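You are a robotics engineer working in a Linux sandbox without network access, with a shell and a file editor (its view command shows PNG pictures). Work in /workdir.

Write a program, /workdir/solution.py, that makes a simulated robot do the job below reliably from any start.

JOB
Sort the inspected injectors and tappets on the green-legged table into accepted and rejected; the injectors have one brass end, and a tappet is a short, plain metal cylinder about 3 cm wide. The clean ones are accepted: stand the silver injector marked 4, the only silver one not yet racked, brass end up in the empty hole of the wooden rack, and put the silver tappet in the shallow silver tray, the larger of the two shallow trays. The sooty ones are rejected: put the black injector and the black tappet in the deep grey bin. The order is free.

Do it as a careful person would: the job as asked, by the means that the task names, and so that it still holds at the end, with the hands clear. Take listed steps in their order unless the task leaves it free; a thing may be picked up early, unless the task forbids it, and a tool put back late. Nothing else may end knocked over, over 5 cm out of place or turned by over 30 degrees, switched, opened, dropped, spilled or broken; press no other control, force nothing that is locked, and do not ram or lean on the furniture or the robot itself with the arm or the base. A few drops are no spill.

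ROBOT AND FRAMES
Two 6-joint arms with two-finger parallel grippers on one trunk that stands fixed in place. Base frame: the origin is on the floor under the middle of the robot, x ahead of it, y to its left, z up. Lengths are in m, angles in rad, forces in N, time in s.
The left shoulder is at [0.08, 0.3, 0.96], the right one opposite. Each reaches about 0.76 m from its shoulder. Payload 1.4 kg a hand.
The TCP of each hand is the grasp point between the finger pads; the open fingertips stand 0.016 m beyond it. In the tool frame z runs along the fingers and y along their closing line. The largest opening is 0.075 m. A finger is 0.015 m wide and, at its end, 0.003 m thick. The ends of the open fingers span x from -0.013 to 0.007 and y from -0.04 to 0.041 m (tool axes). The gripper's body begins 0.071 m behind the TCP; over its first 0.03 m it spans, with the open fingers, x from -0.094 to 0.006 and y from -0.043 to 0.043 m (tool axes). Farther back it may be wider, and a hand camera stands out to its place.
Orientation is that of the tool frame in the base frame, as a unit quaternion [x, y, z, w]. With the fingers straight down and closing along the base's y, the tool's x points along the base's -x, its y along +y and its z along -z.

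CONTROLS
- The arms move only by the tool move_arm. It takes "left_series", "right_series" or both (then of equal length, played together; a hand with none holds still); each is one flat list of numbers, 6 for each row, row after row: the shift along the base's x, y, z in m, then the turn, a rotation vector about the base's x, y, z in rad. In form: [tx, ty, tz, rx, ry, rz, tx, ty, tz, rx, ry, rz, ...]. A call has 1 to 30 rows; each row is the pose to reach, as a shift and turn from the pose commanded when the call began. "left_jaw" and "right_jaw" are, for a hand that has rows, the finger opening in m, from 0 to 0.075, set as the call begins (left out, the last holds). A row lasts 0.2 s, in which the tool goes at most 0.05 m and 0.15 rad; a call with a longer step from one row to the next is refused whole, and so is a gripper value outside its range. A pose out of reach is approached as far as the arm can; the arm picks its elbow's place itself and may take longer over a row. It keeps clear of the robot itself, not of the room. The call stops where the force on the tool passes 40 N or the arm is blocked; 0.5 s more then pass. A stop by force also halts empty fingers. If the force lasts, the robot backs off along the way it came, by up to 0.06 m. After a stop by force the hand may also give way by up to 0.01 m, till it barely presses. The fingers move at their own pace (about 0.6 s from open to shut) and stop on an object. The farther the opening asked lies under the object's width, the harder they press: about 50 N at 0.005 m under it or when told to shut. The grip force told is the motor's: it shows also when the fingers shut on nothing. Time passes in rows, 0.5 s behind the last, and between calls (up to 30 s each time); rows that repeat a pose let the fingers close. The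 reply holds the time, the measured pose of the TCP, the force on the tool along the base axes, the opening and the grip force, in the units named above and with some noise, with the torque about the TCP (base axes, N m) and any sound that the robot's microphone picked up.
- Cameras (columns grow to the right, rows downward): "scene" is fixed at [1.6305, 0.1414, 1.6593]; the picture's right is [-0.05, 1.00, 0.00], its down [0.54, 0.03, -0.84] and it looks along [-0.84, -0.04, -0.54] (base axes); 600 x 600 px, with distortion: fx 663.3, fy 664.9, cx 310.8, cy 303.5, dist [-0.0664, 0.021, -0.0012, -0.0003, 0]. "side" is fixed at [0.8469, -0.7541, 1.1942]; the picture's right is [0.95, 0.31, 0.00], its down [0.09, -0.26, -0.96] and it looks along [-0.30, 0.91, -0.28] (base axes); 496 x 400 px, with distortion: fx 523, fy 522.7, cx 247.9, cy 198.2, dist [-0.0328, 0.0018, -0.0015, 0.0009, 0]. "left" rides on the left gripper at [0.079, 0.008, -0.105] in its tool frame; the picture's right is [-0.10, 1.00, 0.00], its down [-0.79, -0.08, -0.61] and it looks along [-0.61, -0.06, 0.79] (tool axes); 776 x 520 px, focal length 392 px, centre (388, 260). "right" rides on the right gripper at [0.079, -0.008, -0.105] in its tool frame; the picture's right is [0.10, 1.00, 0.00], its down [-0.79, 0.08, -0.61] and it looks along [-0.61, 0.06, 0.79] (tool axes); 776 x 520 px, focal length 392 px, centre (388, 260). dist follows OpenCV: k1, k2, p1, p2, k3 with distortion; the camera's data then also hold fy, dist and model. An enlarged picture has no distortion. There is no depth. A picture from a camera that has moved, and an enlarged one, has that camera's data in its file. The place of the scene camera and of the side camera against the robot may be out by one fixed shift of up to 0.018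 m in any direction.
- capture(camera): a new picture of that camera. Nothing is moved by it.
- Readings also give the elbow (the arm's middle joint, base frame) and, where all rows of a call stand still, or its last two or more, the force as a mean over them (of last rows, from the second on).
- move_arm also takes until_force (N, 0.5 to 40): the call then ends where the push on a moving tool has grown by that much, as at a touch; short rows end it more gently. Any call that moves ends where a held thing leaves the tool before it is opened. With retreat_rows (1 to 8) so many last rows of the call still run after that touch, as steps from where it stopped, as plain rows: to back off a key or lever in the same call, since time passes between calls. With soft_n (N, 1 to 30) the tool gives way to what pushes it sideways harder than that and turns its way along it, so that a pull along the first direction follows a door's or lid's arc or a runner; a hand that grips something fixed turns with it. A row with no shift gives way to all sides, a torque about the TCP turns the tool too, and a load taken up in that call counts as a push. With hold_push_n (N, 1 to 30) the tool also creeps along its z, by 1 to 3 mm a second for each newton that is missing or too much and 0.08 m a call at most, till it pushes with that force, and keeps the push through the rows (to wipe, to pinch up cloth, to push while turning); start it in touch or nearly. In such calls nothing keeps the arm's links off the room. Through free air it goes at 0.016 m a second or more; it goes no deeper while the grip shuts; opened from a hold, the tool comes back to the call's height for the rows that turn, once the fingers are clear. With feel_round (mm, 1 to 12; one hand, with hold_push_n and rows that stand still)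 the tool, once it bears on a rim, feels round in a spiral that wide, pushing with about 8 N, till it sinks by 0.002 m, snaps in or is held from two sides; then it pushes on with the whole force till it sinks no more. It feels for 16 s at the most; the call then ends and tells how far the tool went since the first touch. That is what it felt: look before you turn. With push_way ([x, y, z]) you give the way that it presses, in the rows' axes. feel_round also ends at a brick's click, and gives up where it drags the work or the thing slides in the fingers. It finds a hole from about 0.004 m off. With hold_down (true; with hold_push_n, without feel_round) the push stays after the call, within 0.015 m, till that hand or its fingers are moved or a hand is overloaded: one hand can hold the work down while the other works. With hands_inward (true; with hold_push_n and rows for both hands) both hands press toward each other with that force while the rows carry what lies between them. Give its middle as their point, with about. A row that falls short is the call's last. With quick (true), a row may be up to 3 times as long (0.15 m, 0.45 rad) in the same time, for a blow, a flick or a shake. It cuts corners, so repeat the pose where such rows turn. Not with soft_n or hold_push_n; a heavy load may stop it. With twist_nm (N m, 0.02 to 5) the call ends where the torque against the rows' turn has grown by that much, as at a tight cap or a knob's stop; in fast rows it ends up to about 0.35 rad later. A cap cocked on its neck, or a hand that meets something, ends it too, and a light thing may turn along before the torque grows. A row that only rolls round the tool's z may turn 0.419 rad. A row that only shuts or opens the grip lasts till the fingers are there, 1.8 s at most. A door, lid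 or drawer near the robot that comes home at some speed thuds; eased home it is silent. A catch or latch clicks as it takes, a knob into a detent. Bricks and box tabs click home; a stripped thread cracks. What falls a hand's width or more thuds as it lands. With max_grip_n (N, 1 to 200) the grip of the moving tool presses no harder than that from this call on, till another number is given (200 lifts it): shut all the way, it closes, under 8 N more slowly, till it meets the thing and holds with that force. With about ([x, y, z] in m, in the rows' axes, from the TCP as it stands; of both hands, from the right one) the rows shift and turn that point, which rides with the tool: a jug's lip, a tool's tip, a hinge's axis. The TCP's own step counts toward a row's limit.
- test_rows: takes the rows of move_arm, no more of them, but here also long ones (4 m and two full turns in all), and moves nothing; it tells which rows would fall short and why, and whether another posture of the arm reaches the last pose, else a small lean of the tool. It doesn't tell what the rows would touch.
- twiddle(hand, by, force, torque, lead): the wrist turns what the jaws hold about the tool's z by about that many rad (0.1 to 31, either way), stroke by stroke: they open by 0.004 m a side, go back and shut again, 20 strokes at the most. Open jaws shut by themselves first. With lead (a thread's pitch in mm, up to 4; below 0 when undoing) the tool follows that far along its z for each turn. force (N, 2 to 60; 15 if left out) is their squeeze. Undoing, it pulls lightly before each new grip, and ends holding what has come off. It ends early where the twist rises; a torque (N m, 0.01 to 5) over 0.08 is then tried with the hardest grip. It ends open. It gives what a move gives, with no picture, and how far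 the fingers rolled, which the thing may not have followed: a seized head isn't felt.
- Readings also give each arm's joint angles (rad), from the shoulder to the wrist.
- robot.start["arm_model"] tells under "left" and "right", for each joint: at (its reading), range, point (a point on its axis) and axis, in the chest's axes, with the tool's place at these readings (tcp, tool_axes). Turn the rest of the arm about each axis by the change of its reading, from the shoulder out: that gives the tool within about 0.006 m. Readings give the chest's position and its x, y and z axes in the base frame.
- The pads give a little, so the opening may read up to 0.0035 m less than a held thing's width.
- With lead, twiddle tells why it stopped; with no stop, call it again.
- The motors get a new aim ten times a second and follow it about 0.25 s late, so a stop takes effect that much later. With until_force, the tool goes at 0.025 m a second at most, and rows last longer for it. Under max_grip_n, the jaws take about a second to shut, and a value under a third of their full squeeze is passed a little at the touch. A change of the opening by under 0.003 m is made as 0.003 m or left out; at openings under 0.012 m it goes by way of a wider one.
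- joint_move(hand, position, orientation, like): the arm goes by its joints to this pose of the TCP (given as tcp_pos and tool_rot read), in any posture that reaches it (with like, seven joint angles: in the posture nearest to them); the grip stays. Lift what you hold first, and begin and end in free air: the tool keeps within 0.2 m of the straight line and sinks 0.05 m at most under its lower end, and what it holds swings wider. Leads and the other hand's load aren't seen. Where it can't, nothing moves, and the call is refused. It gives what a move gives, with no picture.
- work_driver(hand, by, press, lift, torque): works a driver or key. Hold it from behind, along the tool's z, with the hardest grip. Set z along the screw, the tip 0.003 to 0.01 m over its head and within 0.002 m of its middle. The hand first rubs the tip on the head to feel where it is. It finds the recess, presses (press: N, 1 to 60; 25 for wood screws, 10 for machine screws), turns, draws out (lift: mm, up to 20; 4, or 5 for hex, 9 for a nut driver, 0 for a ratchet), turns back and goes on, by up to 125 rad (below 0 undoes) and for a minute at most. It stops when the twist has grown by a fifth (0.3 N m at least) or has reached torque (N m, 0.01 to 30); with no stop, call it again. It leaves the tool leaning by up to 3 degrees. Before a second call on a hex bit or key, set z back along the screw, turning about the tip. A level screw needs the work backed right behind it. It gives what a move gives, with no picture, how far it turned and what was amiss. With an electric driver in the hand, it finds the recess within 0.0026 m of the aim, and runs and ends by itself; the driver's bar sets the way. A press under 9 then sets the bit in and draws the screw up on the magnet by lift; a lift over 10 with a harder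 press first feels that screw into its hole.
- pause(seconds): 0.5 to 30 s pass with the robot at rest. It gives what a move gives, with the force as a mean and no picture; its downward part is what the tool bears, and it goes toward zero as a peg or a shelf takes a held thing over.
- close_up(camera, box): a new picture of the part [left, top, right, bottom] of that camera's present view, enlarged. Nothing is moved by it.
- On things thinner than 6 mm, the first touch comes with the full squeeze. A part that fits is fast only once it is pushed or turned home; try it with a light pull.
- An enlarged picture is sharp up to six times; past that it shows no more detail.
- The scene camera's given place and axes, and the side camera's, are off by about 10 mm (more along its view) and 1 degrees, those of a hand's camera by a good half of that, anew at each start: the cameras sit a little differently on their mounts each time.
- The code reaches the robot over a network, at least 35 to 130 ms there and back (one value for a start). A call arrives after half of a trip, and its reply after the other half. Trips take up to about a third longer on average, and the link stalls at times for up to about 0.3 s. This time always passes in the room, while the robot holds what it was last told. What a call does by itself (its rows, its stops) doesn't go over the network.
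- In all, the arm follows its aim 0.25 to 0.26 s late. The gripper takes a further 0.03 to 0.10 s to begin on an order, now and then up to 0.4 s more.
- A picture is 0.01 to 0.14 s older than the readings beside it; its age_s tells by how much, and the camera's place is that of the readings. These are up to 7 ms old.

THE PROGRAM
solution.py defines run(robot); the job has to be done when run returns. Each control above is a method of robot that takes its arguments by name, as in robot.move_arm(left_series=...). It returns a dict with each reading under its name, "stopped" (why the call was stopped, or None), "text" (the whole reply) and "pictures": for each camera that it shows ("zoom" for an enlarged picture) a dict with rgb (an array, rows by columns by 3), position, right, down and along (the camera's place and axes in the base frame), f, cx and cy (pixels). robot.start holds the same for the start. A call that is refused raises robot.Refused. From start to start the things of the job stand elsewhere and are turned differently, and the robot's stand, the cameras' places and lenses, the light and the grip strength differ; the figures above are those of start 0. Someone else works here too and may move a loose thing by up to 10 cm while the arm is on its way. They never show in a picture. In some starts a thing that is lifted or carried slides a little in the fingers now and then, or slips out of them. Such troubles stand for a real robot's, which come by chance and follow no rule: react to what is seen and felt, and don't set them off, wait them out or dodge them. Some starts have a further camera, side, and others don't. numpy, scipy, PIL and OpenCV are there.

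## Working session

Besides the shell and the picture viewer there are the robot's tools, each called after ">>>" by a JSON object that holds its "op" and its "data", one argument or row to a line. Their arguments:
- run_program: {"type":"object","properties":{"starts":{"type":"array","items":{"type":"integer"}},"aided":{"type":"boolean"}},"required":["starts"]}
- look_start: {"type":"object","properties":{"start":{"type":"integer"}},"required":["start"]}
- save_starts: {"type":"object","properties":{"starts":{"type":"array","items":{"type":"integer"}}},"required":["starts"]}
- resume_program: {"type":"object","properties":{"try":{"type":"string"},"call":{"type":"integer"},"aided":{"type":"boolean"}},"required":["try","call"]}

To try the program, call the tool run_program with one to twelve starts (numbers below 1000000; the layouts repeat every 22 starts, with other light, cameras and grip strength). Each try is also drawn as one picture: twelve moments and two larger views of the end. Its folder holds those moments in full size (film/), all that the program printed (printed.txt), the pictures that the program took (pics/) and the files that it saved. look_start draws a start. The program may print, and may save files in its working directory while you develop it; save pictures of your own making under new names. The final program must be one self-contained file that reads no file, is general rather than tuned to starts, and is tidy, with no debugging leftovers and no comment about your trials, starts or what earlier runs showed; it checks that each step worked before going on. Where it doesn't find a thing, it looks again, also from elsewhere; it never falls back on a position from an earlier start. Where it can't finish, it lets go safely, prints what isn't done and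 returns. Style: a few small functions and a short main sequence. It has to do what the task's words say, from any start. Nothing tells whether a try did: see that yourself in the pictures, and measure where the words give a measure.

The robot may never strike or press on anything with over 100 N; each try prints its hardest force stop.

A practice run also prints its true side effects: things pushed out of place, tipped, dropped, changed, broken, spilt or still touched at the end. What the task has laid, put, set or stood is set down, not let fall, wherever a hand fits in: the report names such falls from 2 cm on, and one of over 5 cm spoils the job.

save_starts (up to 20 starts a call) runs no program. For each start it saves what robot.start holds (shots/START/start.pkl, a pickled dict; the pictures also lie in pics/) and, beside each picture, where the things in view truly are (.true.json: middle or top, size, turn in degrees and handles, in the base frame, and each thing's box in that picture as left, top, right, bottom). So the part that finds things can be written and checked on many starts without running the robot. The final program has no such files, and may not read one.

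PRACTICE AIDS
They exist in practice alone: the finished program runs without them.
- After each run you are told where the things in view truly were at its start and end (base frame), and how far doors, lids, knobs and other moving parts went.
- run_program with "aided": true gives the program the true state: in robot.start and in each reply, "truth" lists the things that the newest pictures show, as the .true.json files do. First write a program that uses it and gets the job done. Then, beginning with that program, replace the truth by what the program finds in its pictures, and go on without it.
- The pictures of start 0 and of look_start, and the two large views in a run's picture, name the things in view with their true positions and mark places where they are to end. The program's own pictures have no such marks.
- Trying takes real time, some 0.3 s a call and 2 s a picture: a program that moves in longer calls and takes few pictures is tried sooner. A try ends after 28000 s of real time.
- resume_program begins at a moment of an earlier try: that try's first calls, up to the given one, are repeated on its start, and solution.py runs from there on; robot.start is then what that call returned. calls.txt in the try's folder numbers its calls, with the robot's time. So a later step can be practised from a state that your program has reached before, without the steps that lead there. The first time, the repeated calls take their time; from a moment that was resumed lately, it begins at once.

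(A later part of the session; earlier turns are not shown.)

```bash
cd /workdir && md5sum solution.py dev/final_028.py && wc -l solution.py src/*.py && cat src/g_job.py
```

```text
9b414b6948d545278d90fb746490f21f  solution.py
9b414b6948d545278d90fb746490f21f  dev/final_028.py
  1179 solution.py
   218 src/a_shapes.py
   176 src/b_vision.py
    99 src/c_search.py
   168 src/d_hand.py
   137 src/e_world.py
   173 src/f_plan.py
   208 src/g_job.py
  2358 total


# ---------------------------------------------------------------- steps

LOOKOUTS = [  # x, y to the hand's own side, z, heading toward that side, pitch
    (0.46, 0.16, 1.11, -8, 35), (0.40, 0.21, 1.09, 0, 23), (0.46, 0.36, 1.09, 5, 32), (0.38, 0.11, 1.06, -10, 15)]
ABOVE_ALL = 1.03  # a height of the TCP that passes over everything on the table
APPROACH = [  # stages toward a grip: the distance left, and the allowance across and in height
    (0.055, 0.005, 0.005), (0.022, 0.003, 0.004), (0, 0.002, 0.003), (0, 0.002, 0.003)]


def lookout(hand, k=0):
    x, y, z, heading, pitch = LOOKOUTS[k]
    return pose((x, hand.sign * y, z)) @ tool_turn(hand.sign * heading, pitch)


def travel(world, hand, goal, least_height=TABLE_Z):
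    """Go to the goal, or as near above it as there is ample room, passing over whatever is in the way."""
    crowded, load = crowding(world, hand.opening, margins=((0.022, 1),)), hand.load()

    def free(frames):
        return crowded(frames, load).max() == 0 and lowest(frames, np.r_[load, [0.016 * UP]]).min() > TABLE_Z + 0.02

    def lifted(frame, height=0):
        frames = hand.leaned(raised(frame, max(height - frame[2, 3], 0) + np.arange(0, 0.2, 0.01)))
        return next((f for f in frames if free(f[None])), frames[-1])

    for height in np.arange(least_height, 1.13, 0.015):
        ends = lifted(hand.frame, height), lifted(goal, height)
        if free(hand.path(*ends)):
            break
    for frame in (*ends, lifted(goal)):
        hand.settle(frame, 0.01, 0.008, 3)


def survey(world, names):
    """Look over the table from one place after another until the named things are all found."""
    for k in (*range(len(LOOKOUTS)), 0):
        for hand in world.hands * 2:
            if world.missing.isdisjoint(names):
                return
            travel(world, hand, lookout(hand, k), ABOVE_ALL)
            world.look(hand)
        world.tumbled |= world.missing & set(TARGETS)


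def confirm(world, hand, name, earlier, doubted=False):
    """Look whether the named thing is still there, and whether things are where they were when the plan was made."""
    expected = {name} | (set(CONTAINERS) - world.missing)
    world.look(hand, name if doubted else None)
    moved = {n for n in world.things() if n not in world.stowed and apart(world[n], earlier.get(n, pose())) > 0.02}
    moved |= expected & world.missing
    if moved:
        raise Setback(f"the {min(moved)} is not where it was")


def choose(world, names):
    """The grip, opening and hand for the part to do next, and its name: the first that is easy, else the easiest."""
    plans = [(TOO_DEAR, None, None, None, None)]
    for cramped, name in itertools.product((False, True), names):
        if world.missing.isdisjoint([name, TARGETS[name]]) and plans[0][0] > 8:
            plans += [(*plan_pick(world, hand, name, cramped), hand, name) for hand in world.hands]
            plans.sort(key=lambda plan: plan[0])
    return plans[0][1:]


def pick(world, hand, name, grip, opening):
    """Close in on the part, looking at each stage, then grip and lift it."""
    earlier = world.belief.poses
    hand.vain_grips.append(grip)
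    hand.grip(opening)
    travel(world, hand, raised(backed(grip, 0.1), 0.02))
    for distance, across, height in APPROACH:
        confirm(world, hand, name, earlier, doubted=distance > 0.05)
        hand.settle(backed(carried(grip, earlier[name], world[name]), distance), across, height)
    hand.grip(0)
    if not 0.017 < hand.opening < 0.034:
        world.tumbled.add(name)
        hand.grip(opening)
        raise Setback(f"the fingers did not close on the {name}")
    hand.vain_grips.pop()
    hand.held, hold = name, np.linalg.inv(hand.frame) @ world[name]
    hand.hold = pose(hold[:3, 3] * [1, 0, 1], swing(hold[:3, 2], unit(hold[:3, 2] * [1, 0, 1])) @ hold[:3, :3])
    for frame in plan_lift(world, hand):
        hand.settle(frame, 0.01, 0.008, 2)
    world.look(hand)


def release(world, hand):
    """Let the part go, draw back and see where it has come to rest."""
    part = hand.frame @ hand.hold
    name = world.lose(hand)
    sunk = raised(part, TABLE_Z + 0.003 - lowest(part, corners(SHAPES[name])))
    world.belief.put(name, sunk, spread((10, 10, 3), (6, 6, 12)))
    hand.grip(LOOSE)
    hand.settle(raised(hand.frame, 0.05), 0.01, 0.012, 2)
    for _ in range(3):
        if name in world.missing:
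            travel(world, hand, plan_look(world, hand, name))
            world.look(hand)


def lay_aside(world, hand):
    spot = plan_aside(world, hand)
    travel(world, hand, raised(spot, 0.05))
    for height in (0.02, 0):
        world.look(hand)
        hand.settle(raised(spot, height), 0.004, 0.003)
    release(world, hand)


def lower_into_hole(hand, sighted):
    """First the nozzle goes in, which has ample play; then the body, which has little. If that sits on the rim,
    it is raised and tried a little farther or nearer, since the camera judges distance least well."""
    hand.settle(sighted(0.058), 0.003, 0.004)
    hand.settle(sighted(0.033), 0.0015, 0.004)
    for distance in (0, 0.0025, -0.0025, 0):
        shift = pose(distance * hand.outward(hand.frame))
        hand.settle(shift @ sighted(0.028), 0.001, 0.004)
        seat = shift @ sighted(0)
        hand.settle(raised(seat, 0.025), 0.001, 0.004)
        hand.settle(raised(seat, 0.008), 0.003, 0.006, 3)
        if hand.frame[2, 3] - seat[2, 3] < 0.015:
            return hand.settle(raised(hand.frame, seat[2, 3] - hand.frame[2, 3]), 0.004, 0.003, 4)
    raise Setback("the injector does not go into the hole")


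def put(world, hand):
    """Bring the held part to its container, looking at each stage, and set it down.
    One that is held in a way that does not suit is laid aside, to be gripped anew."""
    name, target = hand.held, TARGETS[hand.held]
    survey(world, CONTAINERS)
    earlier, hold = world.belief.poses, hand.hold
    cost, planned = plan_place(world, hand, name, hold)
    if target in world.missing or cost > min(plan_place(world, hand, name)[0] + 2 * DETOUR, TOO_DEAR):
        return lay_aside(world, hand)

    def sighted(height):
        confirm(world, hand, target, earlier)
        if apart(hand.hold, hold) > 0.006:
            raise Setback(f"the {name} has slid in the fingers")
        goal = world[target] @ np.linalg.inv(earlier[target]) @ planned
        return raised(carried(goal, goal @ hand.hold, goal @ hold), height)

    travel(world, hand, raised(planned, 0.08))
    if target == "rack":
        lower_into_hole(hand, sighted)
    else:
        hand.settle(sighted(0.04), 0.003, 0.006)
        hand.settle(sighted(0), 0.003, 0.003)
    release(world, hand)


def sort_one(world):
    """Put away the part in hand, or else the next one. Tells whether there is no more that can be done."""
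    hand = next((hand for hand in world.hands if hand.held), None)
    if hand is None:
        todo = [name for name in TARGETS if name not in world.stowed]
        survey(world, [*todo, *CONTAINERS])
        grip, opening, hand, name = choose(world, [name for name in todo if name not in world.stowed])
        if hand is None:
            return True
        for other in world.hands:
            if other is not hand:
                travel(world, other, lookout(other), ABOVE_ALL)
        pick(world, hand, name, grip, opening)
    put(world, hand)
    return False


def stand_back(world):
    """Empty the hands and take them clear of everything."""
    for hand in world.hands:
        if hand.held:
            lay_aside(world, hand)
        travel(world, hand, lookout(hand), ABOVE_ALL)
    return True


def persist(world, step, times):
    """Repeat a step, in spite of setbacks, until it tells that it is through."""
    for _ in range(times):
        try:
            for hand in world.hands:
                if not hand.held and hand.opening < 0.02:
                    hand.grip(LOOSE)
            if step(world):
                return
        except Setback as setback:
            print(setback)


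def report(world):
    for name, target in TARGETS.items():
        if name in world.stowed:
            print(f"the {name} is in the {target}")
        elif name in world.things() and world.in_place(name):
            print(f"NOT SURE: the {name} was set down in the {target} but cannot be seen there")
        else:
            lost = [n for n in (name, target) if n in world.missing]
            print(f"NOT DONE: the {name} is not in the {target}" + "".join(f"; the {n} was not found" for n in lost))


def run(robot):
    world = World(robot)
    persist(world, sort_one, 24)
    persist(world, stand_back, 4)
    report(world)
```

```bash
cd /workdir && cat src/e_world.py && cat dev/e15.py && cat dev/at.py
```

```text
# ---------------------------------------------------------------- what is where

SEAT = pose((0.072, 0, 0.075))  # where an injector stands in the rack's empty hole
UPRIGHT, ON_RIM, LEANING = pose(), pose(0.019 * UP), raised(YAWS[::8] @ spun(1, 11) @ pose(0.033 * UP), -0.033)
DROPPED_IN = np.concatenate([SEAT @ rest @ HEXAGON_SPINS for rest in (UPRIGHT, ON_RIM, *LEANING)])


class World:
    """Keeps track of the things with the hands' cameras. A thing is missing until seen, and when it has gone;
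    a tumbled one may lie in any way; a stowed one has been seen in its container."""

    def __init__(self, robot):
        self.robot, self.belief = robot, Belief(SHAPES)
        self.missing, self.tumbled, self.stowed = set(SHAPES), set(), set()
        self.hands = [Hand(self, "right"), Hand(self, "left")]

    def __getitem__(self, name):
        return self.belief.poses[name]

    def things(self):
        """What has a place on the table, sure or not."""
        return [n for n in SHAPES if n in self.belief.poses and n not in [hand.held for hand in self.hands]]

    def lose(self, hand):
        """The held part has left the hand and has to be found anew."""
        name, hand.held = hand.held, None
        self.belief.drop(name)
        self.missing.add(name)
        self.tumbled.add(name)
        return name

    def inside(self, container, points):
        local = apply(np.linalg.inv(self[container]), points)
        return (abs(local[:, :2]) < SHAPES[container][0].corners.max(0)[:2]).all(1)

    def in_place(self, name):
        """Whether a part's believed pose is the one in which it is to end."""
        if name not in TARGETS or TARGETS[name] not in self.belief.poses:
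            return False
        if TARGETS[name] == "rack":
            miss = self[name][:3, 3] - (self["rack"] @ SEAT)[:3, 3]
            return np.hypot(*miss[:2]) < 0.014 and abs(miss[2]) < 0.008 and self[name][2, 2] > 0.95
        return self.inside(TARGETS[name], self[name][None, :3, 3])[0] and self[name][2, 3] < TABLE_Z + 0.055

    def look(self, hand, doubted=None):
        """Take a picture, correct the belief by it and search it for what is missing or doubted."""
        picture = self.robot.capture(camera=hand.side)["pictures"][hand.side]
        view = View(hand.side, picture, hand.mount, [(fingers(hand.opening), pose())])
        if hand.held:
            self.check_hold(view, hand)
            view.riders.append((SHAPES[hand.held], hand.hold))
        self.track(view)
        for name in RESTS:
            steady = name == "rack" or len(self.belief.variants(view)) == 1
            due = name in (*CONTAINERS, *self.tumbled) or self.missing.isdisjoint(CONTAINERS)
            if (name in self.missing or name == doubted) and steady and due:
                self.search(view, name)
        self.stowed |= {name for name in self.things() if name not in self.missing and self.in_place(name)}

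    def check_hold(self, view, hand):
        """See whether the held part has shifted or turned between the pads; the smallest change that fits counts."""
        others = [(solids, np.linalg.inv(hand.frame) @ frame) for solids, frame in self.belief.bodies(self.things())]
        options = []
        for slack, spin, handicap in ((0.1, 0, 0), (1, 0, 0.03), (1.5, 30, 0.04), (5, 0, 0.2)):
            belief = Belief(SHAPES)
            belief.put(hand.side, pose(), spread(0, 0))
            belief.put(hand.held, hand.hold @ spun(2, spin), slack * spread((1.2, 0.3, 1.2), (0.6, 2.5, 0.6)))
            belief.cov[-3:, -3:] += np.outer(hand.hold[:3, 2], hand.hold[:3, 2]) * (0.1 * slack) ** 2
            belief, scores = belief.fit(view, [hand.held], others)
            met, length = scores[hand.held]
            options.append((max(met * (length > 60) - handicap, 0.25), belief.poses[hand.held]))
        hand.hold = max(options, key=lambda option: option[0])[1]

    def track(self, view):
        names = self.things()
        for name in names:
            wander = spread((0.3, 0.3, 0.05), (0.02, 0.02, 0.2 if name in CONTAINERS else 2))
            self.belief.put(name, self[name], wander, [(name, np.eye(6))])
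        jolted = copy.copy(self.belief)
        jolted.put(view.side, self[view.side], spread(4, 1), [(view.side, np.eye(6))])
        fits = [(start, *start.fit(view, names)) for start in (self.belief, jolted)]
        meets = [sum(share * length for share, length in scores.values()) for _, _, scores in fits]
        start, belief, scores = fits[int(meets[1] > 1.08 * meets[0] + 10)]
        met = {n: share for n, (share, length) in scores.items() if length > (150 if n in CONTAINERS else 45)}
        gone = {n for n in met if met[n] < 0.23}
        seen = {n for n in met if met[n] > (0.25 if self.in_place(n) else 0.36)}
        if gone:
            belief = start.fit(view, [n for n in names if n not in gone])[0]
        self.belief, self.missing = belief, (self.missing | gone) - seen - self.stowed

    def search(self, view, name):
        """Fit the likeliest places of a thing in the picture and take the best, if it is good enough.
        A lost injector may also have dropped into its hole, which hides a part of it."""
        view.stand(self[view.side])
        others = [n for n in self.things() if n not in self.missing and n != name]
        known, spots = self.belief.bodies(others), WORK_AREA.copy()
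        if name in self.tumbled and "bin" in others:
            spots[self.inside("bin", spots), 2] += 0.006
        seats = self["rack"] @ DROPPED_IN if name in self.tumbled and TARGETS[name] == "rack" else []
        colours, view = likeness(view, known), unexplained(view, known)
        rests, taken = np.concatenate(RESTS[name][:1 + (name in self.tumbled)]), self.relief(0.008, others)
        best, best_score = None, 0.47 if "tappet" in name else 0.42
        for start in self.belief.variants(view):
            view.stand(start.poses[view.side])
            for frame in [*proposals(view, SHAPES[name], rests, spots, colours), *seats]:
                belief, score = try_out(start, view, name, frame, known, colours)
                frame = belief.poses[name]
                if any(apart(frame, seat) < 0.008 for seat in seats):
                    score *= 1.4
                elif taken(frame[:3, 3]) >= 0 or name in TARGETS and not self.may_be(view, known, name, frame):
                    continue
                if score > best_score:
                    best, best_score = belief, score
        if best:
            self.belief = best
            self.missing.discard(name)

    def may_be(self, view, known, name, frame):
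        """Whether what is seen there can be that part. While its twin is missing too, the finish has to be plain."""
        wanted, kind = name.split()
        twin_missing = any(other != name and other.endswith(kind) for other in self.missing)
        seen, in_reach = finish(view, known, name, frame), frame[0, 3] < self["rack"][0, 3] + 0.075
        return in_reach and (seen == wanted or seen is None and not twin_missing)

    def relief(self, margin, names):
        """A function that tells how far points lie under the named things' tops, grown by the margin."""
        def cell(points):
            return np.clip((points[..., :2] - [0.25, -0.7]) / 0.002 + 0.5, 0, 699).astype(np.int32)

        tops = np.zeros((700, 700), np.float32)
        solids = [apply(self[n], s.corners) for n in names for s in SHAPES[n][n in ("bin", "tray"):]]
        for points in sorted(solids, key=lambda p: p[:, 2].max()):
            cv2.fillConvexPoly(tops, cv2.convexHull(cell(points)), points[:, 2].max() + margin)
        tops = cv2.dilate(tops, cv2.getStructuringElement(cv2.MORPH_ELLIPSE, (int(margin / 0.002) * 2 + 1,) * 2))
        return lambda points: tops.T[tuple(np.moveaxis(cell(points), -1, 0))] - points[..., 2]
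from show import *
from multiprocessing import Pool
def one(d):
    L=load(d); LS=looks(L); out=[]
    for a,l in zip(LS,LS[1:]):
        n=a['held']
        if n and not l['held'] and n in l['poses'] and any(n in f[2] and len(f[2])>1 for f in l['fits']):
            v=view_of(l); sc=[f[2][n] for f in l['fits'] if n in f[2] and len(f[2])>1]
            b=Belief(SHAPES); b.poses,b.cov=dict(l['poses']),l['cov'].copy(); known=b.bodies([k for k in SHAPES if k in b.poses and k!=n])
            r=[]
            for sp in (0,20,40):
                b2=copy.copy(b); b2.put(n,l['poses'][n]@spun(2,sp),spread((10,10,3),(6,6,12))); r.append(b2.fit(v,[n],known)[1][n][0])
            out.append((d.split('/')[-2][-3:],l['n'],AB[n],sc[0][0],sc[1][0],max(r),v.grain,n in l['stowed']))
    return out
if __name__=='__main__':
    R=sum(Pool(2).map(one,[d for d in sorted(glob.glob('/workdir/runs/0[12]*_start*/log.pkl')) if int(d.split('/')[-2][:3])>=13],1),[])
    for k in ('SI','BI','BT','ST'):
        A=np.array([r[3:] for r in R if r[2]==k],float); print(k,len(A),'stowed',A[:,-1].mean(),'track',100*np.percentile(A[:,0],[0,10,25,50]),'alone',100*np.percentile(A[:,2],[0,10,25,50]),'grain',1000*np.percentile(A[:,3],[0,50,100]))
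    for r in R:
        if r[3]<.3: print(r[:3],'%.2f %.2f alone %.2f grain %.3f'%r[3:7],r[7])
"world_at(run, n): the world as logged after look n"
from show import *
def world_at(d,n):
    LOG=load(d); st=dict(LOG[0][1]); st['pictures']={c:{**p,'rgb':cv2.imdecode(p['png'],1)} for c,p in st['pics'].items()}
    class R:
        start=st
        def capture(s,camera): return {'pictures':{camera:s.pic}}
    W=World(R()); L=looks(LOG); l=[x for x in L if x['n']==n][0]; W.robot.pic=l['pic']
    W.belief.poses,W.belief.cov,W.missing,W.stowed=dict(l['poses']),l['cov'].copy(),set(l['missing']),set(l['stowed'])
    for h in W.hands:
        rs=[e[4] for e in LOG if e[0]=='robot' and e[1]<=n and e[2]=='move_arm' and h.side+'_series' in e[3]]
        h.reading,h.opening=h.parse(rs[-1] if rs else st)
    h=[h for h in W.hands if h.side==l['side']][0]; h.held,h.hold=l['held'],l['hold']
    return W,h,l
```

```bash
cd /workdir && cat src/b_vision.py src/c_search.py && cat dev/show.py | head -60 && cat dev/build.sh
```

```text
# ---------------------------------------------------------------- pictures

def soft(x):
    return 0.5 + 0.5 * np.tanh(x)


class View:
    """A hand camera's picture. The camera's mount and the (solids, pose) bodies in riders are in the tool frame."""

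    def __init__(self, side, picture, mount=np.eye(4), riders=()):
        self.side, self.mount, self.riders = side, mount, riders
        self.stand(np.eye(4))
        self.f, self.middle = picture["f"], np.array([picture["cx"], picture["cy"]]) - 0.5
        above_palm = picture["rgb"][:375].astype(np.float32)
        r, g, b = np.moveaxis(np.log(cv2.GaussianBlur(above_palm, (0, 0), 0.8) + 20), 2, 0)
        self.tones = np.dstack([(r + g + b) / 3, 2 * (r - b), 2 * (r - g)])
        self.size = np.array(r.shape[::-1])
        dx, dy = (cv2.Sobel(self.tones, -1, *k, scale=1 / 8) for k in ((1, 0), (0, 1)))
        xx, xy, yy = (dx * dx).sum(2), (dx * dy).sum(2), (dy * dy).sum(2)
        self.grain = 0.012 + 1.5 * np.sqrt(np.median((xx + yy)[:200]))
        clear, angle = (xx + yy) / (xx + yy + self.grain ** 2), np.arctan2(2 * xy, xx - yy)
        self.edges = np.float32([clear * np.maximum(np.cos(angle - k * np.pi / 4), 0) ** 2 for k in range(8)])

    def stand(self, tool):
        self.frame, self.near = tool @ self.mount, [(solids, tool @ frame) for solids, frame in self.riders]

    def project(self, points):
        local = (points - self.frame[:3, 3]) @ self.frame[:3, :3]
        return local[..., :2] / np.maximum(local[..., 2:], 0.01) * self.f + self.middle

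    def cells(self, points):
        """The rows and columns that show the points."""
        pixels = np.clip(self.project(points).round(), 0, self.size - 1).astype(int)
        return pixels[..., 1], pixels[..., 0]

    def shows(self, points, bodies):
        """Which points lie in the picture with none of the (solids, pose) bodies before them."""
        pixels = self.project(points)
        seen = ((pixels > 3) & (pixels < self.size - 4)).all(-1)
        for solids, frame in bodies + self.near:
            back = np.linalg.inv(frame)
            eye, local = (back @ self.frame)[:3, 3], apply(back, points)
            for solid in solids:
                seen[seen] = ~solid.hides(eye, local[seen])
        return seen

    def outline(self, bodies, others=(), spacing=4.0):
        """Points along the bodies' visible edges, their normals in the picture, and whose they are."""
        eyes = [(np.linalg.inv(frame) @ self.frame)[:3, 3] for _, frame in bodies]
        edges = [apply(frame, np.concatenate([s.seen_edges(eye) for s in solids]))
                 for (solids, frame), eye in zip(bodies, eyes)]
        owner = np.repeat(np.arange(len(edges)), [len(e) for e in edges])
        edges = np.concatenate(edges)
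        along = np.diff(np.clip(self.project(edges), -500, 1300), axis=1)[:, 0]
        total = np.r_[0, np.cumsum(np.linalg.norm(along, axis=1) + 1e-6)]
        where = np.interp(np.arange(spacing / 2, total[-1], spacing), total, np.arange(len(total)))
        k = where.astype(int)
        ways = edges[k, 1] - edges[k, 0]
        points = edges[k, 0] + (where - k)[:, None] * ways
        normals = unit(self.project(points + 1e-3 * ways) - self.project(points))[:, ::-1] * [1, -1]
        seen = self.shows(points, [*bodies, *others])
        return points[seen], normals[seen], owner[k][seen]

    def nearest_edges(self, pixels, normals, reach):
        """For each pixel: how far along its normal the nearest clear edge lies, and how clear it is."""
        steps = np.arange(-reach - 1, reach + 1.01, 0.5)
        lines = pixels[:, None] + steps[:, None] * normals[:, None]
        side = 1.2 * normals[:, None, ::-1] * [1, -1]
        tones = sum(cv2.remap(self.tones, np.float32(lines + k * side), None, cv2.INTER_LINEAR,
                              borderMode=cv2.BORDER_REPLICATE) for k in (-1, 0, 1)) / 3
        slope = np.linalg.norm(tones[:, 2:] - tones[:, :-2], axis=2)
        left, mid, right, steps = slope[:, :-2], slope[:, 1:-1], slope[:, 2:], steps[2:-2]
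        clear = np.where((mid > left) & (mid >= right), mid / (mid + 2 * self.grain), 0)
        pick = np.arange(len(pixels)), (clear * np.exp(-(steps / reach) ** 2)).argmax(1)
        fine = 0.25 * (right - left)[pick] / np.maximum((2 * mid - left - right)[pick], 1e-6)
        return steps[pick[1]] + np.clip(fine, -0.25, 0.25), clear[pick]


def directions(normals):
    return np.round(np.arctan2(normals[:, 1], normals[:, 0]) * 8 / np.pi).astype(int) % 8


def blurred(maps, width):
    return np.array([cv2.GaussianBlur(m, (0, 0), width) for m in maps])


def best_guess(view, points, normals, flow, wide):
    """Of many trials within the uncertainty, the step that lays the points best on the edges."""
    pick = np.linspace(0, len(points) - 1, 250).astype(int)
    pixels, way, flow = view.project(points[pick]), directions(normals[pick]), flow[pick]
    _, sizes, axes = np.linalg.svd(flow.reshape(500, -1) / 16, full_matrices=False)
    flow, widths = flow @ axes[:6].T, np.minimum(1.3, wide / (sizes[:6] + 1e-6))
    random, best = np.random.default_rng(0), np.zeros((1, 6))
    for scale in (1, 0.35, 0.12):
        span = scale * (widths * sizes[:6]).max()
        blur, count = np.clip(0.6 * span, 1, 4.5), int(np.clip(400 * span, 1500, 16000))
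        steps = np.r_[best, random.choice(best, count) + scale * widths * random.normal(size=(count, 6))]
        columns, rows = np.clip(pixels + np.moveaxis(flow @ steps.T, 2, 0) + 0.5, 0, view.size - 1).astype(int).T
        score = blurred(view.edges, blur)[way[:, None], rows, columns].mean(0)
        best = steps[np.argsort(0.002 * (steps ** 2).sum(1) - score)[:12]]
    return best[0] @ axes[:6]


class Belief:
    """The poses of hands and things, with their joint uncertainty."""

    def __init__(self, shapes):
        self.shapes, self.poses, self.cov = shapes, {}, np.zeros((0, 0))

    def bodies(self, names):
        return [(self.shapes[name], self.poses[name]) for name in names]

    def put(self, name, frame, slack, follows=()):
        """Set a pose. Its error is the slack plus what it takes over from others, by (name, matrix) pairs."""
        if name not in self.poses:
            self.cov = np.pad(self.cov, (0, 6))
        self.poses = {**self.poses, name: frame}
        part, carry = 6 * list(self.poses).index(name) + np.arange(6), np.eye(len(self.cov))
        carry[part] = np.hstack([dict(follows).get(other, np.zeros((6, 6))) for other in self.poses])
        self.cov = carry @ self.cov @ carry.T
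        self.cov[part, part] += slack ** 2 + 1e-12

    def drop(self, name):
        kept = np.repeat([other != name for other in self.poses], 6)
        self.poses, self.cov = {n: p for n, p in self.poses.items() if n != name}, self.cov[np.ix_(kept, kept)]

    def variants(self, view):
        """This belief and, while the camera's tilt is unsure, others with the tilts that it may well have."""
        tilt = np.concatenate([np.r_[0, 0, 0, view.frame[:3, 0]] * (name == view.side) for name in self.poses])
        variance, options = tilt @ self.cov @ tilt, []
        for angle in np.radians([0, -3.2, 3.2, -6.4, 6.4]):
            if angle ** 2 < 5 * variance:
                options.append(copy.copy(self))
                steps = (self.cov @ tilt * angle / variance).reshape(-1, 6)
                options[-1].poses = dict(zip(self.poses, nudged(np.array(list(self.poses.values())), steps)))
        return options

    def flow(self, view, points, owners):
        """How each point's pixel moves with a step of each pose."""
        pixels = view.project(points)
        pull = np.stack([view.project(points + 1e-5 * e) - pixels for e in np.eye(3)], 2) / 1e-5
        return np.dstack([np.dstack([pull, np.cross((points - frame[:3, 3])[:, None], pull)])
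                          * (-1 if name == view.side else (owners == name)[:, None, None])
                          for name, frame in self.poses.items()])

    def fit(self, view, names, others=(), wide=45):
        """A new belief whose named things lie on the picture's edges, and for each of these
        the share of its visible outline that meets an edge and that outline's length."""
        if not names:
            return self, {}
        new, root = copy.copy(self), np.linalg.cholesky(self.cov)
        start, gone = np.array(list(self.poses.values())), np.zeros(len(root))
        for reach in (None, 6, 4, 3, 2, 2):
            view.stand(new.poses[view.side])
            points, normals, owner = view.outline(new.bodies(names), others)
            if len(points) < 10:
                return self, {name: (0, 0) for name in names}
            flow = new.flow(view, points, np.array(names)[owner]) @ root
            if reach is None:
                gone = best_guess(view, points, normals, flow, wide)
            else:
                slope = (flow * normals[..., None]).sum(1)
                miss, clear = view.nearest_edges(view.project(points), normals, reach)
                miss = miss + slope @ gone
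                for width in reach / np.arange(1, 5):
                    weighted = slope.T * (clear / (1 + ((miss - slope @ gone) / width) ** 2)) ** 2 / (2 + reach)
                    firmness = weighted @ slope + np.eye(len(gone))
                    gone = np.linalg.solve(firmness, weighted @ miss)
            new.poses = dict(zip(self.poses, nudged(start, (root @ gone).reshape(-1, 6))))
        new.cov = root @ np.linalg.solve(firmness, root.T)
        met = view.edges[(directions(normals), *view.cells(points))] * (abs(miss - slope @ gone) < 1.5)
        view.stand(new.poses[view.side])
        return new, {name: (met[owner == k].sum() / max(1, (owner == k).sum()), (owner == k).sum())
                     for k, name in enumerate(names)}


# ---------------------------------------------------------------- finding a thing in a picture

YAWS = spun(2, np.arange(0, 360, 7.5))
HEXAGON_SPINS = spun(2, [0, 20, 40])
STANDING_INJECTOR = raised(HEXAGON_SPINS, 0.069)
LYING_INJECTOR = raised(YAWS @ spun(1, 85.2), 0.0141)
TAPPET_RESTS = [raised(YAWS[:1], 0.0125), raised(YAWS[:24:2] @ spun(1, 90), 0.0154)]
RESTS = {  # how a thing is to be expected, and how else it can come to rest
    "rack": [YAWS], "bin": [YAWS[:24]], "tray": [YAWS[:24]],
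    "silver injector": [STANDING_INJECTOR, LYING_INJECTOR], "black injector": [LYING_INJECTOR, STANDING_INJECTOR],
    "black tappet": TAPPET_RESTS, "silver tappet": TAPPET_RESTS,
}
BANDS = {  # (radius, heights) of a part's dark band and of its bare metal, and the contrast from which it is clean
    "injector": ((4.2, (-66, -62, -58)), (10.5, (-40, -35, -30, -25)), 0.26),
    "tappet": ((15.4, (-1.5, -0.75, 0, 0.75, 1.5)), (15.4, (-6.75, -5.25, 5.25, 6.75)), 0.115),
}
WORK_AREA = grid(np.arange(0.48, 0.8, 0.07), np.arange(-0.56, 0.57, 0.07), [TABLE_Z])


def table_tone(view, known, near=(0, 0, 0), count=None):
    """The tone of the bare table in the picture: of all of it, or of so many spots nearest to a point."""
    spots = grid(np.arange(0.54, 0.8, 0.01), np.arange(-0.5, 0.5, 0.01), [TABLE_Z])
    spots = spots[view.shows(spots, known)]
    spots = spots[np.argsort(np.linalg.norm(spots - near, axis=1))[:count]]
    return np.median(view.tones[view.cells(spots)] if len(spots) > 20 else view.tones[0], 0)


def likeness(view, known):
    """Maps of how much each pixel is like each colour."""
    light, warmth, _ = np.moveaxis(view.tones - table_tone(view, known), 2, 0)
    warm, cool = soft((warmth - 0.3) / 0.15), soft((-warmth - 0.12) / 0.12)
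    dark = soft((-light - 0.4) / 0.2) * (1 - warm)
    dull = np.maximum(cool, soft((-light - 0.25) / 0.2) * (1 - warm))
    for solids, frame in view.near:
        for solid, colour in itertools.product(solids, (warm, dark, dull)):
            cv2.fillConvexPoly(colour, cv2.convexHull(view.project(apply(frame, solid.corners)).astype(np.int32)), 0.3)
    return {"warm": warm, "dark": dark, "grey": dull, "steel": dull}


def unexplained(view, known):
    """The view without the edges that known bodies account for."""
    points, normals, _ = view.outline(known + view.near, spacing=1)
    taken, rest = np.zeros(view.edges.shape, np.uint8), copy.copy(view)
    for offset in (-1, 0, 1):
        taken[((directions(normals) + offset) % 8, *view.cells(points))] = 1
    rest.edges = view.edges * [1 - cv2.dilate(t, np.ones((5, 5))) for t in taken]
    return rest


def colour_scores(view, colours, solids, frames):
    probes = [(s.colour, (s.centre + corner) / 2) for s in solids for corner in s.corners[::len(s.corners) // 8]]
    probes = probes[::len(probes) // 24 + 1]
    rows, columns = view.cells(apply(frames, np.array([point for _, point in probes])))
    return np.mean([colours[colour][rows[..., k], columns[..., k]] for k, (colour, _) in enumerate(probes)], 0)


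def finish(view, known, name, frame):
    """Whether a part is "silver" or "black"; None where the picture does not tell.
    In any light, clean metal is much lighter than the part's own dark nozzle or groove, and sooty metal is not."""
    dark, metal, limit = BANDS[name.split()[1]]
    rings = np.array([ring(radius, z) for radius, heights in (dark, metal) for z in heights]) / 1000
    points, normals = apply(frame, rings), unit(rings * [1, 1, 0]) @ frame[:3, :3].T
    facing = dot(normals, unit(view.frame[:3, 3] - points))[..., 0] > 0.5
    plain = (facing & view.shows(points, [*known, (SHAPES[name], frame)])).all(0)
    if plain.sum() < 3:
        return None
    light = view.tones[view.cells(points[:, plain])][..., 0].mean(1)
    contrast = np.median(light[len(dark[1]):]) - light[:len(dark[1])].min()
    return "silver" if contrast > 1.18 * limit else "black" if contrast < 0.82 * limit else None


def proposals(view, solids, rests, spots, colours):
    """The poses round the spots at which the shape's colours and edges best meet the picture."""
    large = np.ptp(solids[0].corners) > 0.1
    steps = np.arange(-0.035, 0.035, 0.005 if large else 0.0025)
    shifts, edges, found = grid(steps, steps, [0]), blurred(view.edges, 3 if large else 1.6), []
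    pixels, distance = view.project(spots), np.linalg.norm(spots - view.frame[:3, 3], axis=1)
    plain = distance < min(0.9 if large else 0.62, (view.frame[2, 3] - TABLE_Z) / 0.28)
    for spot, rest in itertools.product(spots[plain & ((pixels > -150) & (pixels < view.size + 150)).all(1)], rests):
        frame = pose(spot) @ rest
        colour = colour_scores(view, colours, solids, pose(frame[:3, 3] + shifts, frame[:3, :3]))
        likely = colour > 0.55
        points, normals, _ = view.outline([(solids, frame)], spacing=9 if large else 4) if likely.any() else ([], 0, 0)
        if len(points) > 8:
            score = colour[likely] * edges[(directions(normals), *view.cells(points + shifts[likely, None]))].mean(1)
            found.append((score.max(), pose(shifts[likely][score.argmax()]) @ frame))
    return [frame for _, frame in sorted(found, key=lambda f: -f[0])[:6]]


def try_out(belief, view, name, frame, known, colours):
    """A new belief with the thing fitted near that pose, and how well its edges and colours bear it out."""
    belief, solids = copy.copy(belief), SHAPES[name]
    belief.put(name, frame, spread((100, 100, 0.3), (0.2, 0.2, 15)))
    belief, scores = belief.fit(view, [name], known, 6 if name in CONTAINERS else 2)
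    frame = belief.poses[name]
    shown = view.shows(apply(frame, edge_dots(solids)), known).mean()
    return belief, scores[name][0] * np.sqrt(shown) * soft((colour_scores(view, colours, solids, frame) - 0.35) / 0.1)
from lib import *
def load(d): return pickle.load(open((glob.glob(f'/workdir/runs/{d}/log.pkl')+glob.glob(f'/workdir/runs/{d}*/log.pkl'))[0] if '/' not in d else d,'rb'))
AB={'rack':'ra','bin':'bi','tray':'tr','silver injector':'SI','black injector':'BI','silver tappet':'ST','black tappet':'BT','fingers':'f'}
def f3(v,k=1000): return '('+' '.join('%.1f'%x for x in np.array(v)*k)+')'
def i3(v,k=1000): return '('+' '.join('%.0f'%x for x in np.array(v)*k)+')'
def ypr(F):
    z=F[:3,2]; h=np.degrees(np.arctan2(z[1],z[0])); p=np.degrees(np.arccos(-z[2])); R=np.linalg.inv(tool_turn(h,p))@F
    return '%d,%d,%d'%(h,p,np.degrees(np.arctan2(R[1,0],R[0,0])))
def looks(LOG):
    out=[];fits=[]
    for e in LOG:
        if e[0]=='robot' and e[2]=='capture': cap=e; fits=[]
        if e[0]=='fit': fits.append(e)
        if e[0]=='look':
            p=dict(cap[4]['pictures'][e[1]]); p['rgb']=cv2.imdecode(p['png'],1); out.append(dict(n=cap[1],side=e[1],pic=p,fits=fits,truth=cap[4].get('truth'),**e[2]))
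    return out
def view_of(l):
    v=View(l['side'],l['pic'],l['mount'],[(fingers(l['opening']),pose())]); v.stand(l['poses'][l['side']]); return v
def overlay(l,scale=1):
    v=view_of(l); tool=l['poses'][l['side']]
    B=[(SHAPES[n],l['poses'][n]) for n in SHAPES if n in l['poses'] and n!=l['held']]
    if l['held']: B.append((SHAPES[l['held']],tool@l['hold']))
    im=draw(v,l['pic']['rgb'],B,scale); near,v.near=v.near,[]; draw(v,None,near,scale,(0,255,0),im)
    cv2.putText(im,str(l['n']),(5,20),0,.7,(0,255,255),2); return im
def line(n,e,fits):
    l=e[2]; tool=l['poses'][e[1]]; main=[f for f in fits if len(f[2])>1][:1]
    s=' '.join('%s%d/%d'%(AB[k],v[0]*100,v[1]) for f in main for k,v in f[2].items() if v[1]>5)
    d=step_between(main[0][3],tool) if main else np.zeros(6)
    h=' hold%s a%.1f m%s/%d'%(f3(l['hold'][:3,3]),np.degrees(np.arctan2(l['hold'][0,2],l['hold'][2,2])),','.join('%d'%(f[2][l['held']][0]*100) for f in fits[:3]),fits[0][2][l['held']][1]) if l['held'] else ''
    print(n,e[1][0],i3(tool[:3,3]),'d%s %.1f'%(i3(d[:3]),np.degrees(np.linalg.norm(d[3:]))),s+h,'MISS '+','.join(AB[k] for k in l['missing']) if l['missing'] else '')
if __name__=='__main__':
  LOG=load(sys.argv[1]); mode=sys.argv[2] if len(sys.argv)>2 else 's'
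  if mode=='p':
    L={l['n']:l for l in looks(LOG)}; ns=[int(x) for x in sys.argv[5:]]
    cv2.imwrite('/workdir/out/m.png',mont([overlay(L[n]) for n in ns],int(sys.argv[3]),int(sys.argv[4]))); sys.exit()
  lo,hi=(int(sys.argv[3]),int(sys.argv[4])) if len(sys.argv)>3 else (0,9999)
  n=0;fits=[];gos=[]
  for e in LOG:
    if e[0]=='robot':
        n=e[1]; r=e[4]
        if e[2]=='capture': fits=[]; cap=r
        if e[2]=='joint_move' and lo<=n<=hi: print(n,'JOINT_MOVE',r[e[3]['hand']+'_joint angles'],r['stopped'],r['time'])
        if e[2]=='move_arm':
            side='left' if 'left_series' in e[3] else 'right'; last=r
            if lo<=n<=hi and (side+'_jaw' in e[3] or r['stopped']): print(n,'  jaw',e[3].get(side+'_jaw'),'->',r[side+'_gripper_width'],r[side+'_finger_force'],r['stopped'] or '')
            for k in r:
                if lo<=n<=hi and ('reach' in k or 'sound' in k or 'hear' in k): print(n,'  !!',k[:90],str(r[k])[:80])
    if e[0]=='fit': fits.append(e)
    if not lo<=n<=hi: continue
    if e[0]=='call' and e[1] in('pick','put','lay_aside'): print(n,'==',e[1],[x for x in e[2] if x])
    if e[0]=='print': print(n,'PRINT',e[1])
    if e[0]=='plan' and mode!='q' and e[4][1] is not None and e[4][0]<30: print(n,'  ',e[1],e[2][0],AB[e[3]],'%.1f'%e[4][0],i3(e[4][1][:3,3]),ypr(e[4][1]))
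    if e[0]=='go' and mode=='v': print(n,'   go',i3(e[2][:3,3]),ypr(e[2]),'err',f3(step_between(e[2],e[3])[:3]),'F',i3(last[e[1]+'_force'],1),'w%.1f'%(last[e[1]+'_gripper_width']*1000))
    if e[0]=='look' and mode!='q': line(n,e,fits)
#!/bin/bash
# usage: build.sh [final|dev|hook]
cd /workdir; cat src/[a-y]_*.py > solution.py
if [ -f "dev/$1.py" ]; then sed -e "/#HOOK/r dev/$1.py" dev/tail.py >> solution.py; elif [ "$1" != final ]; then cat dev/tail.py >> solution.py; fi
python -c "import ast;ast.parse(open('solution.py').read())"
```

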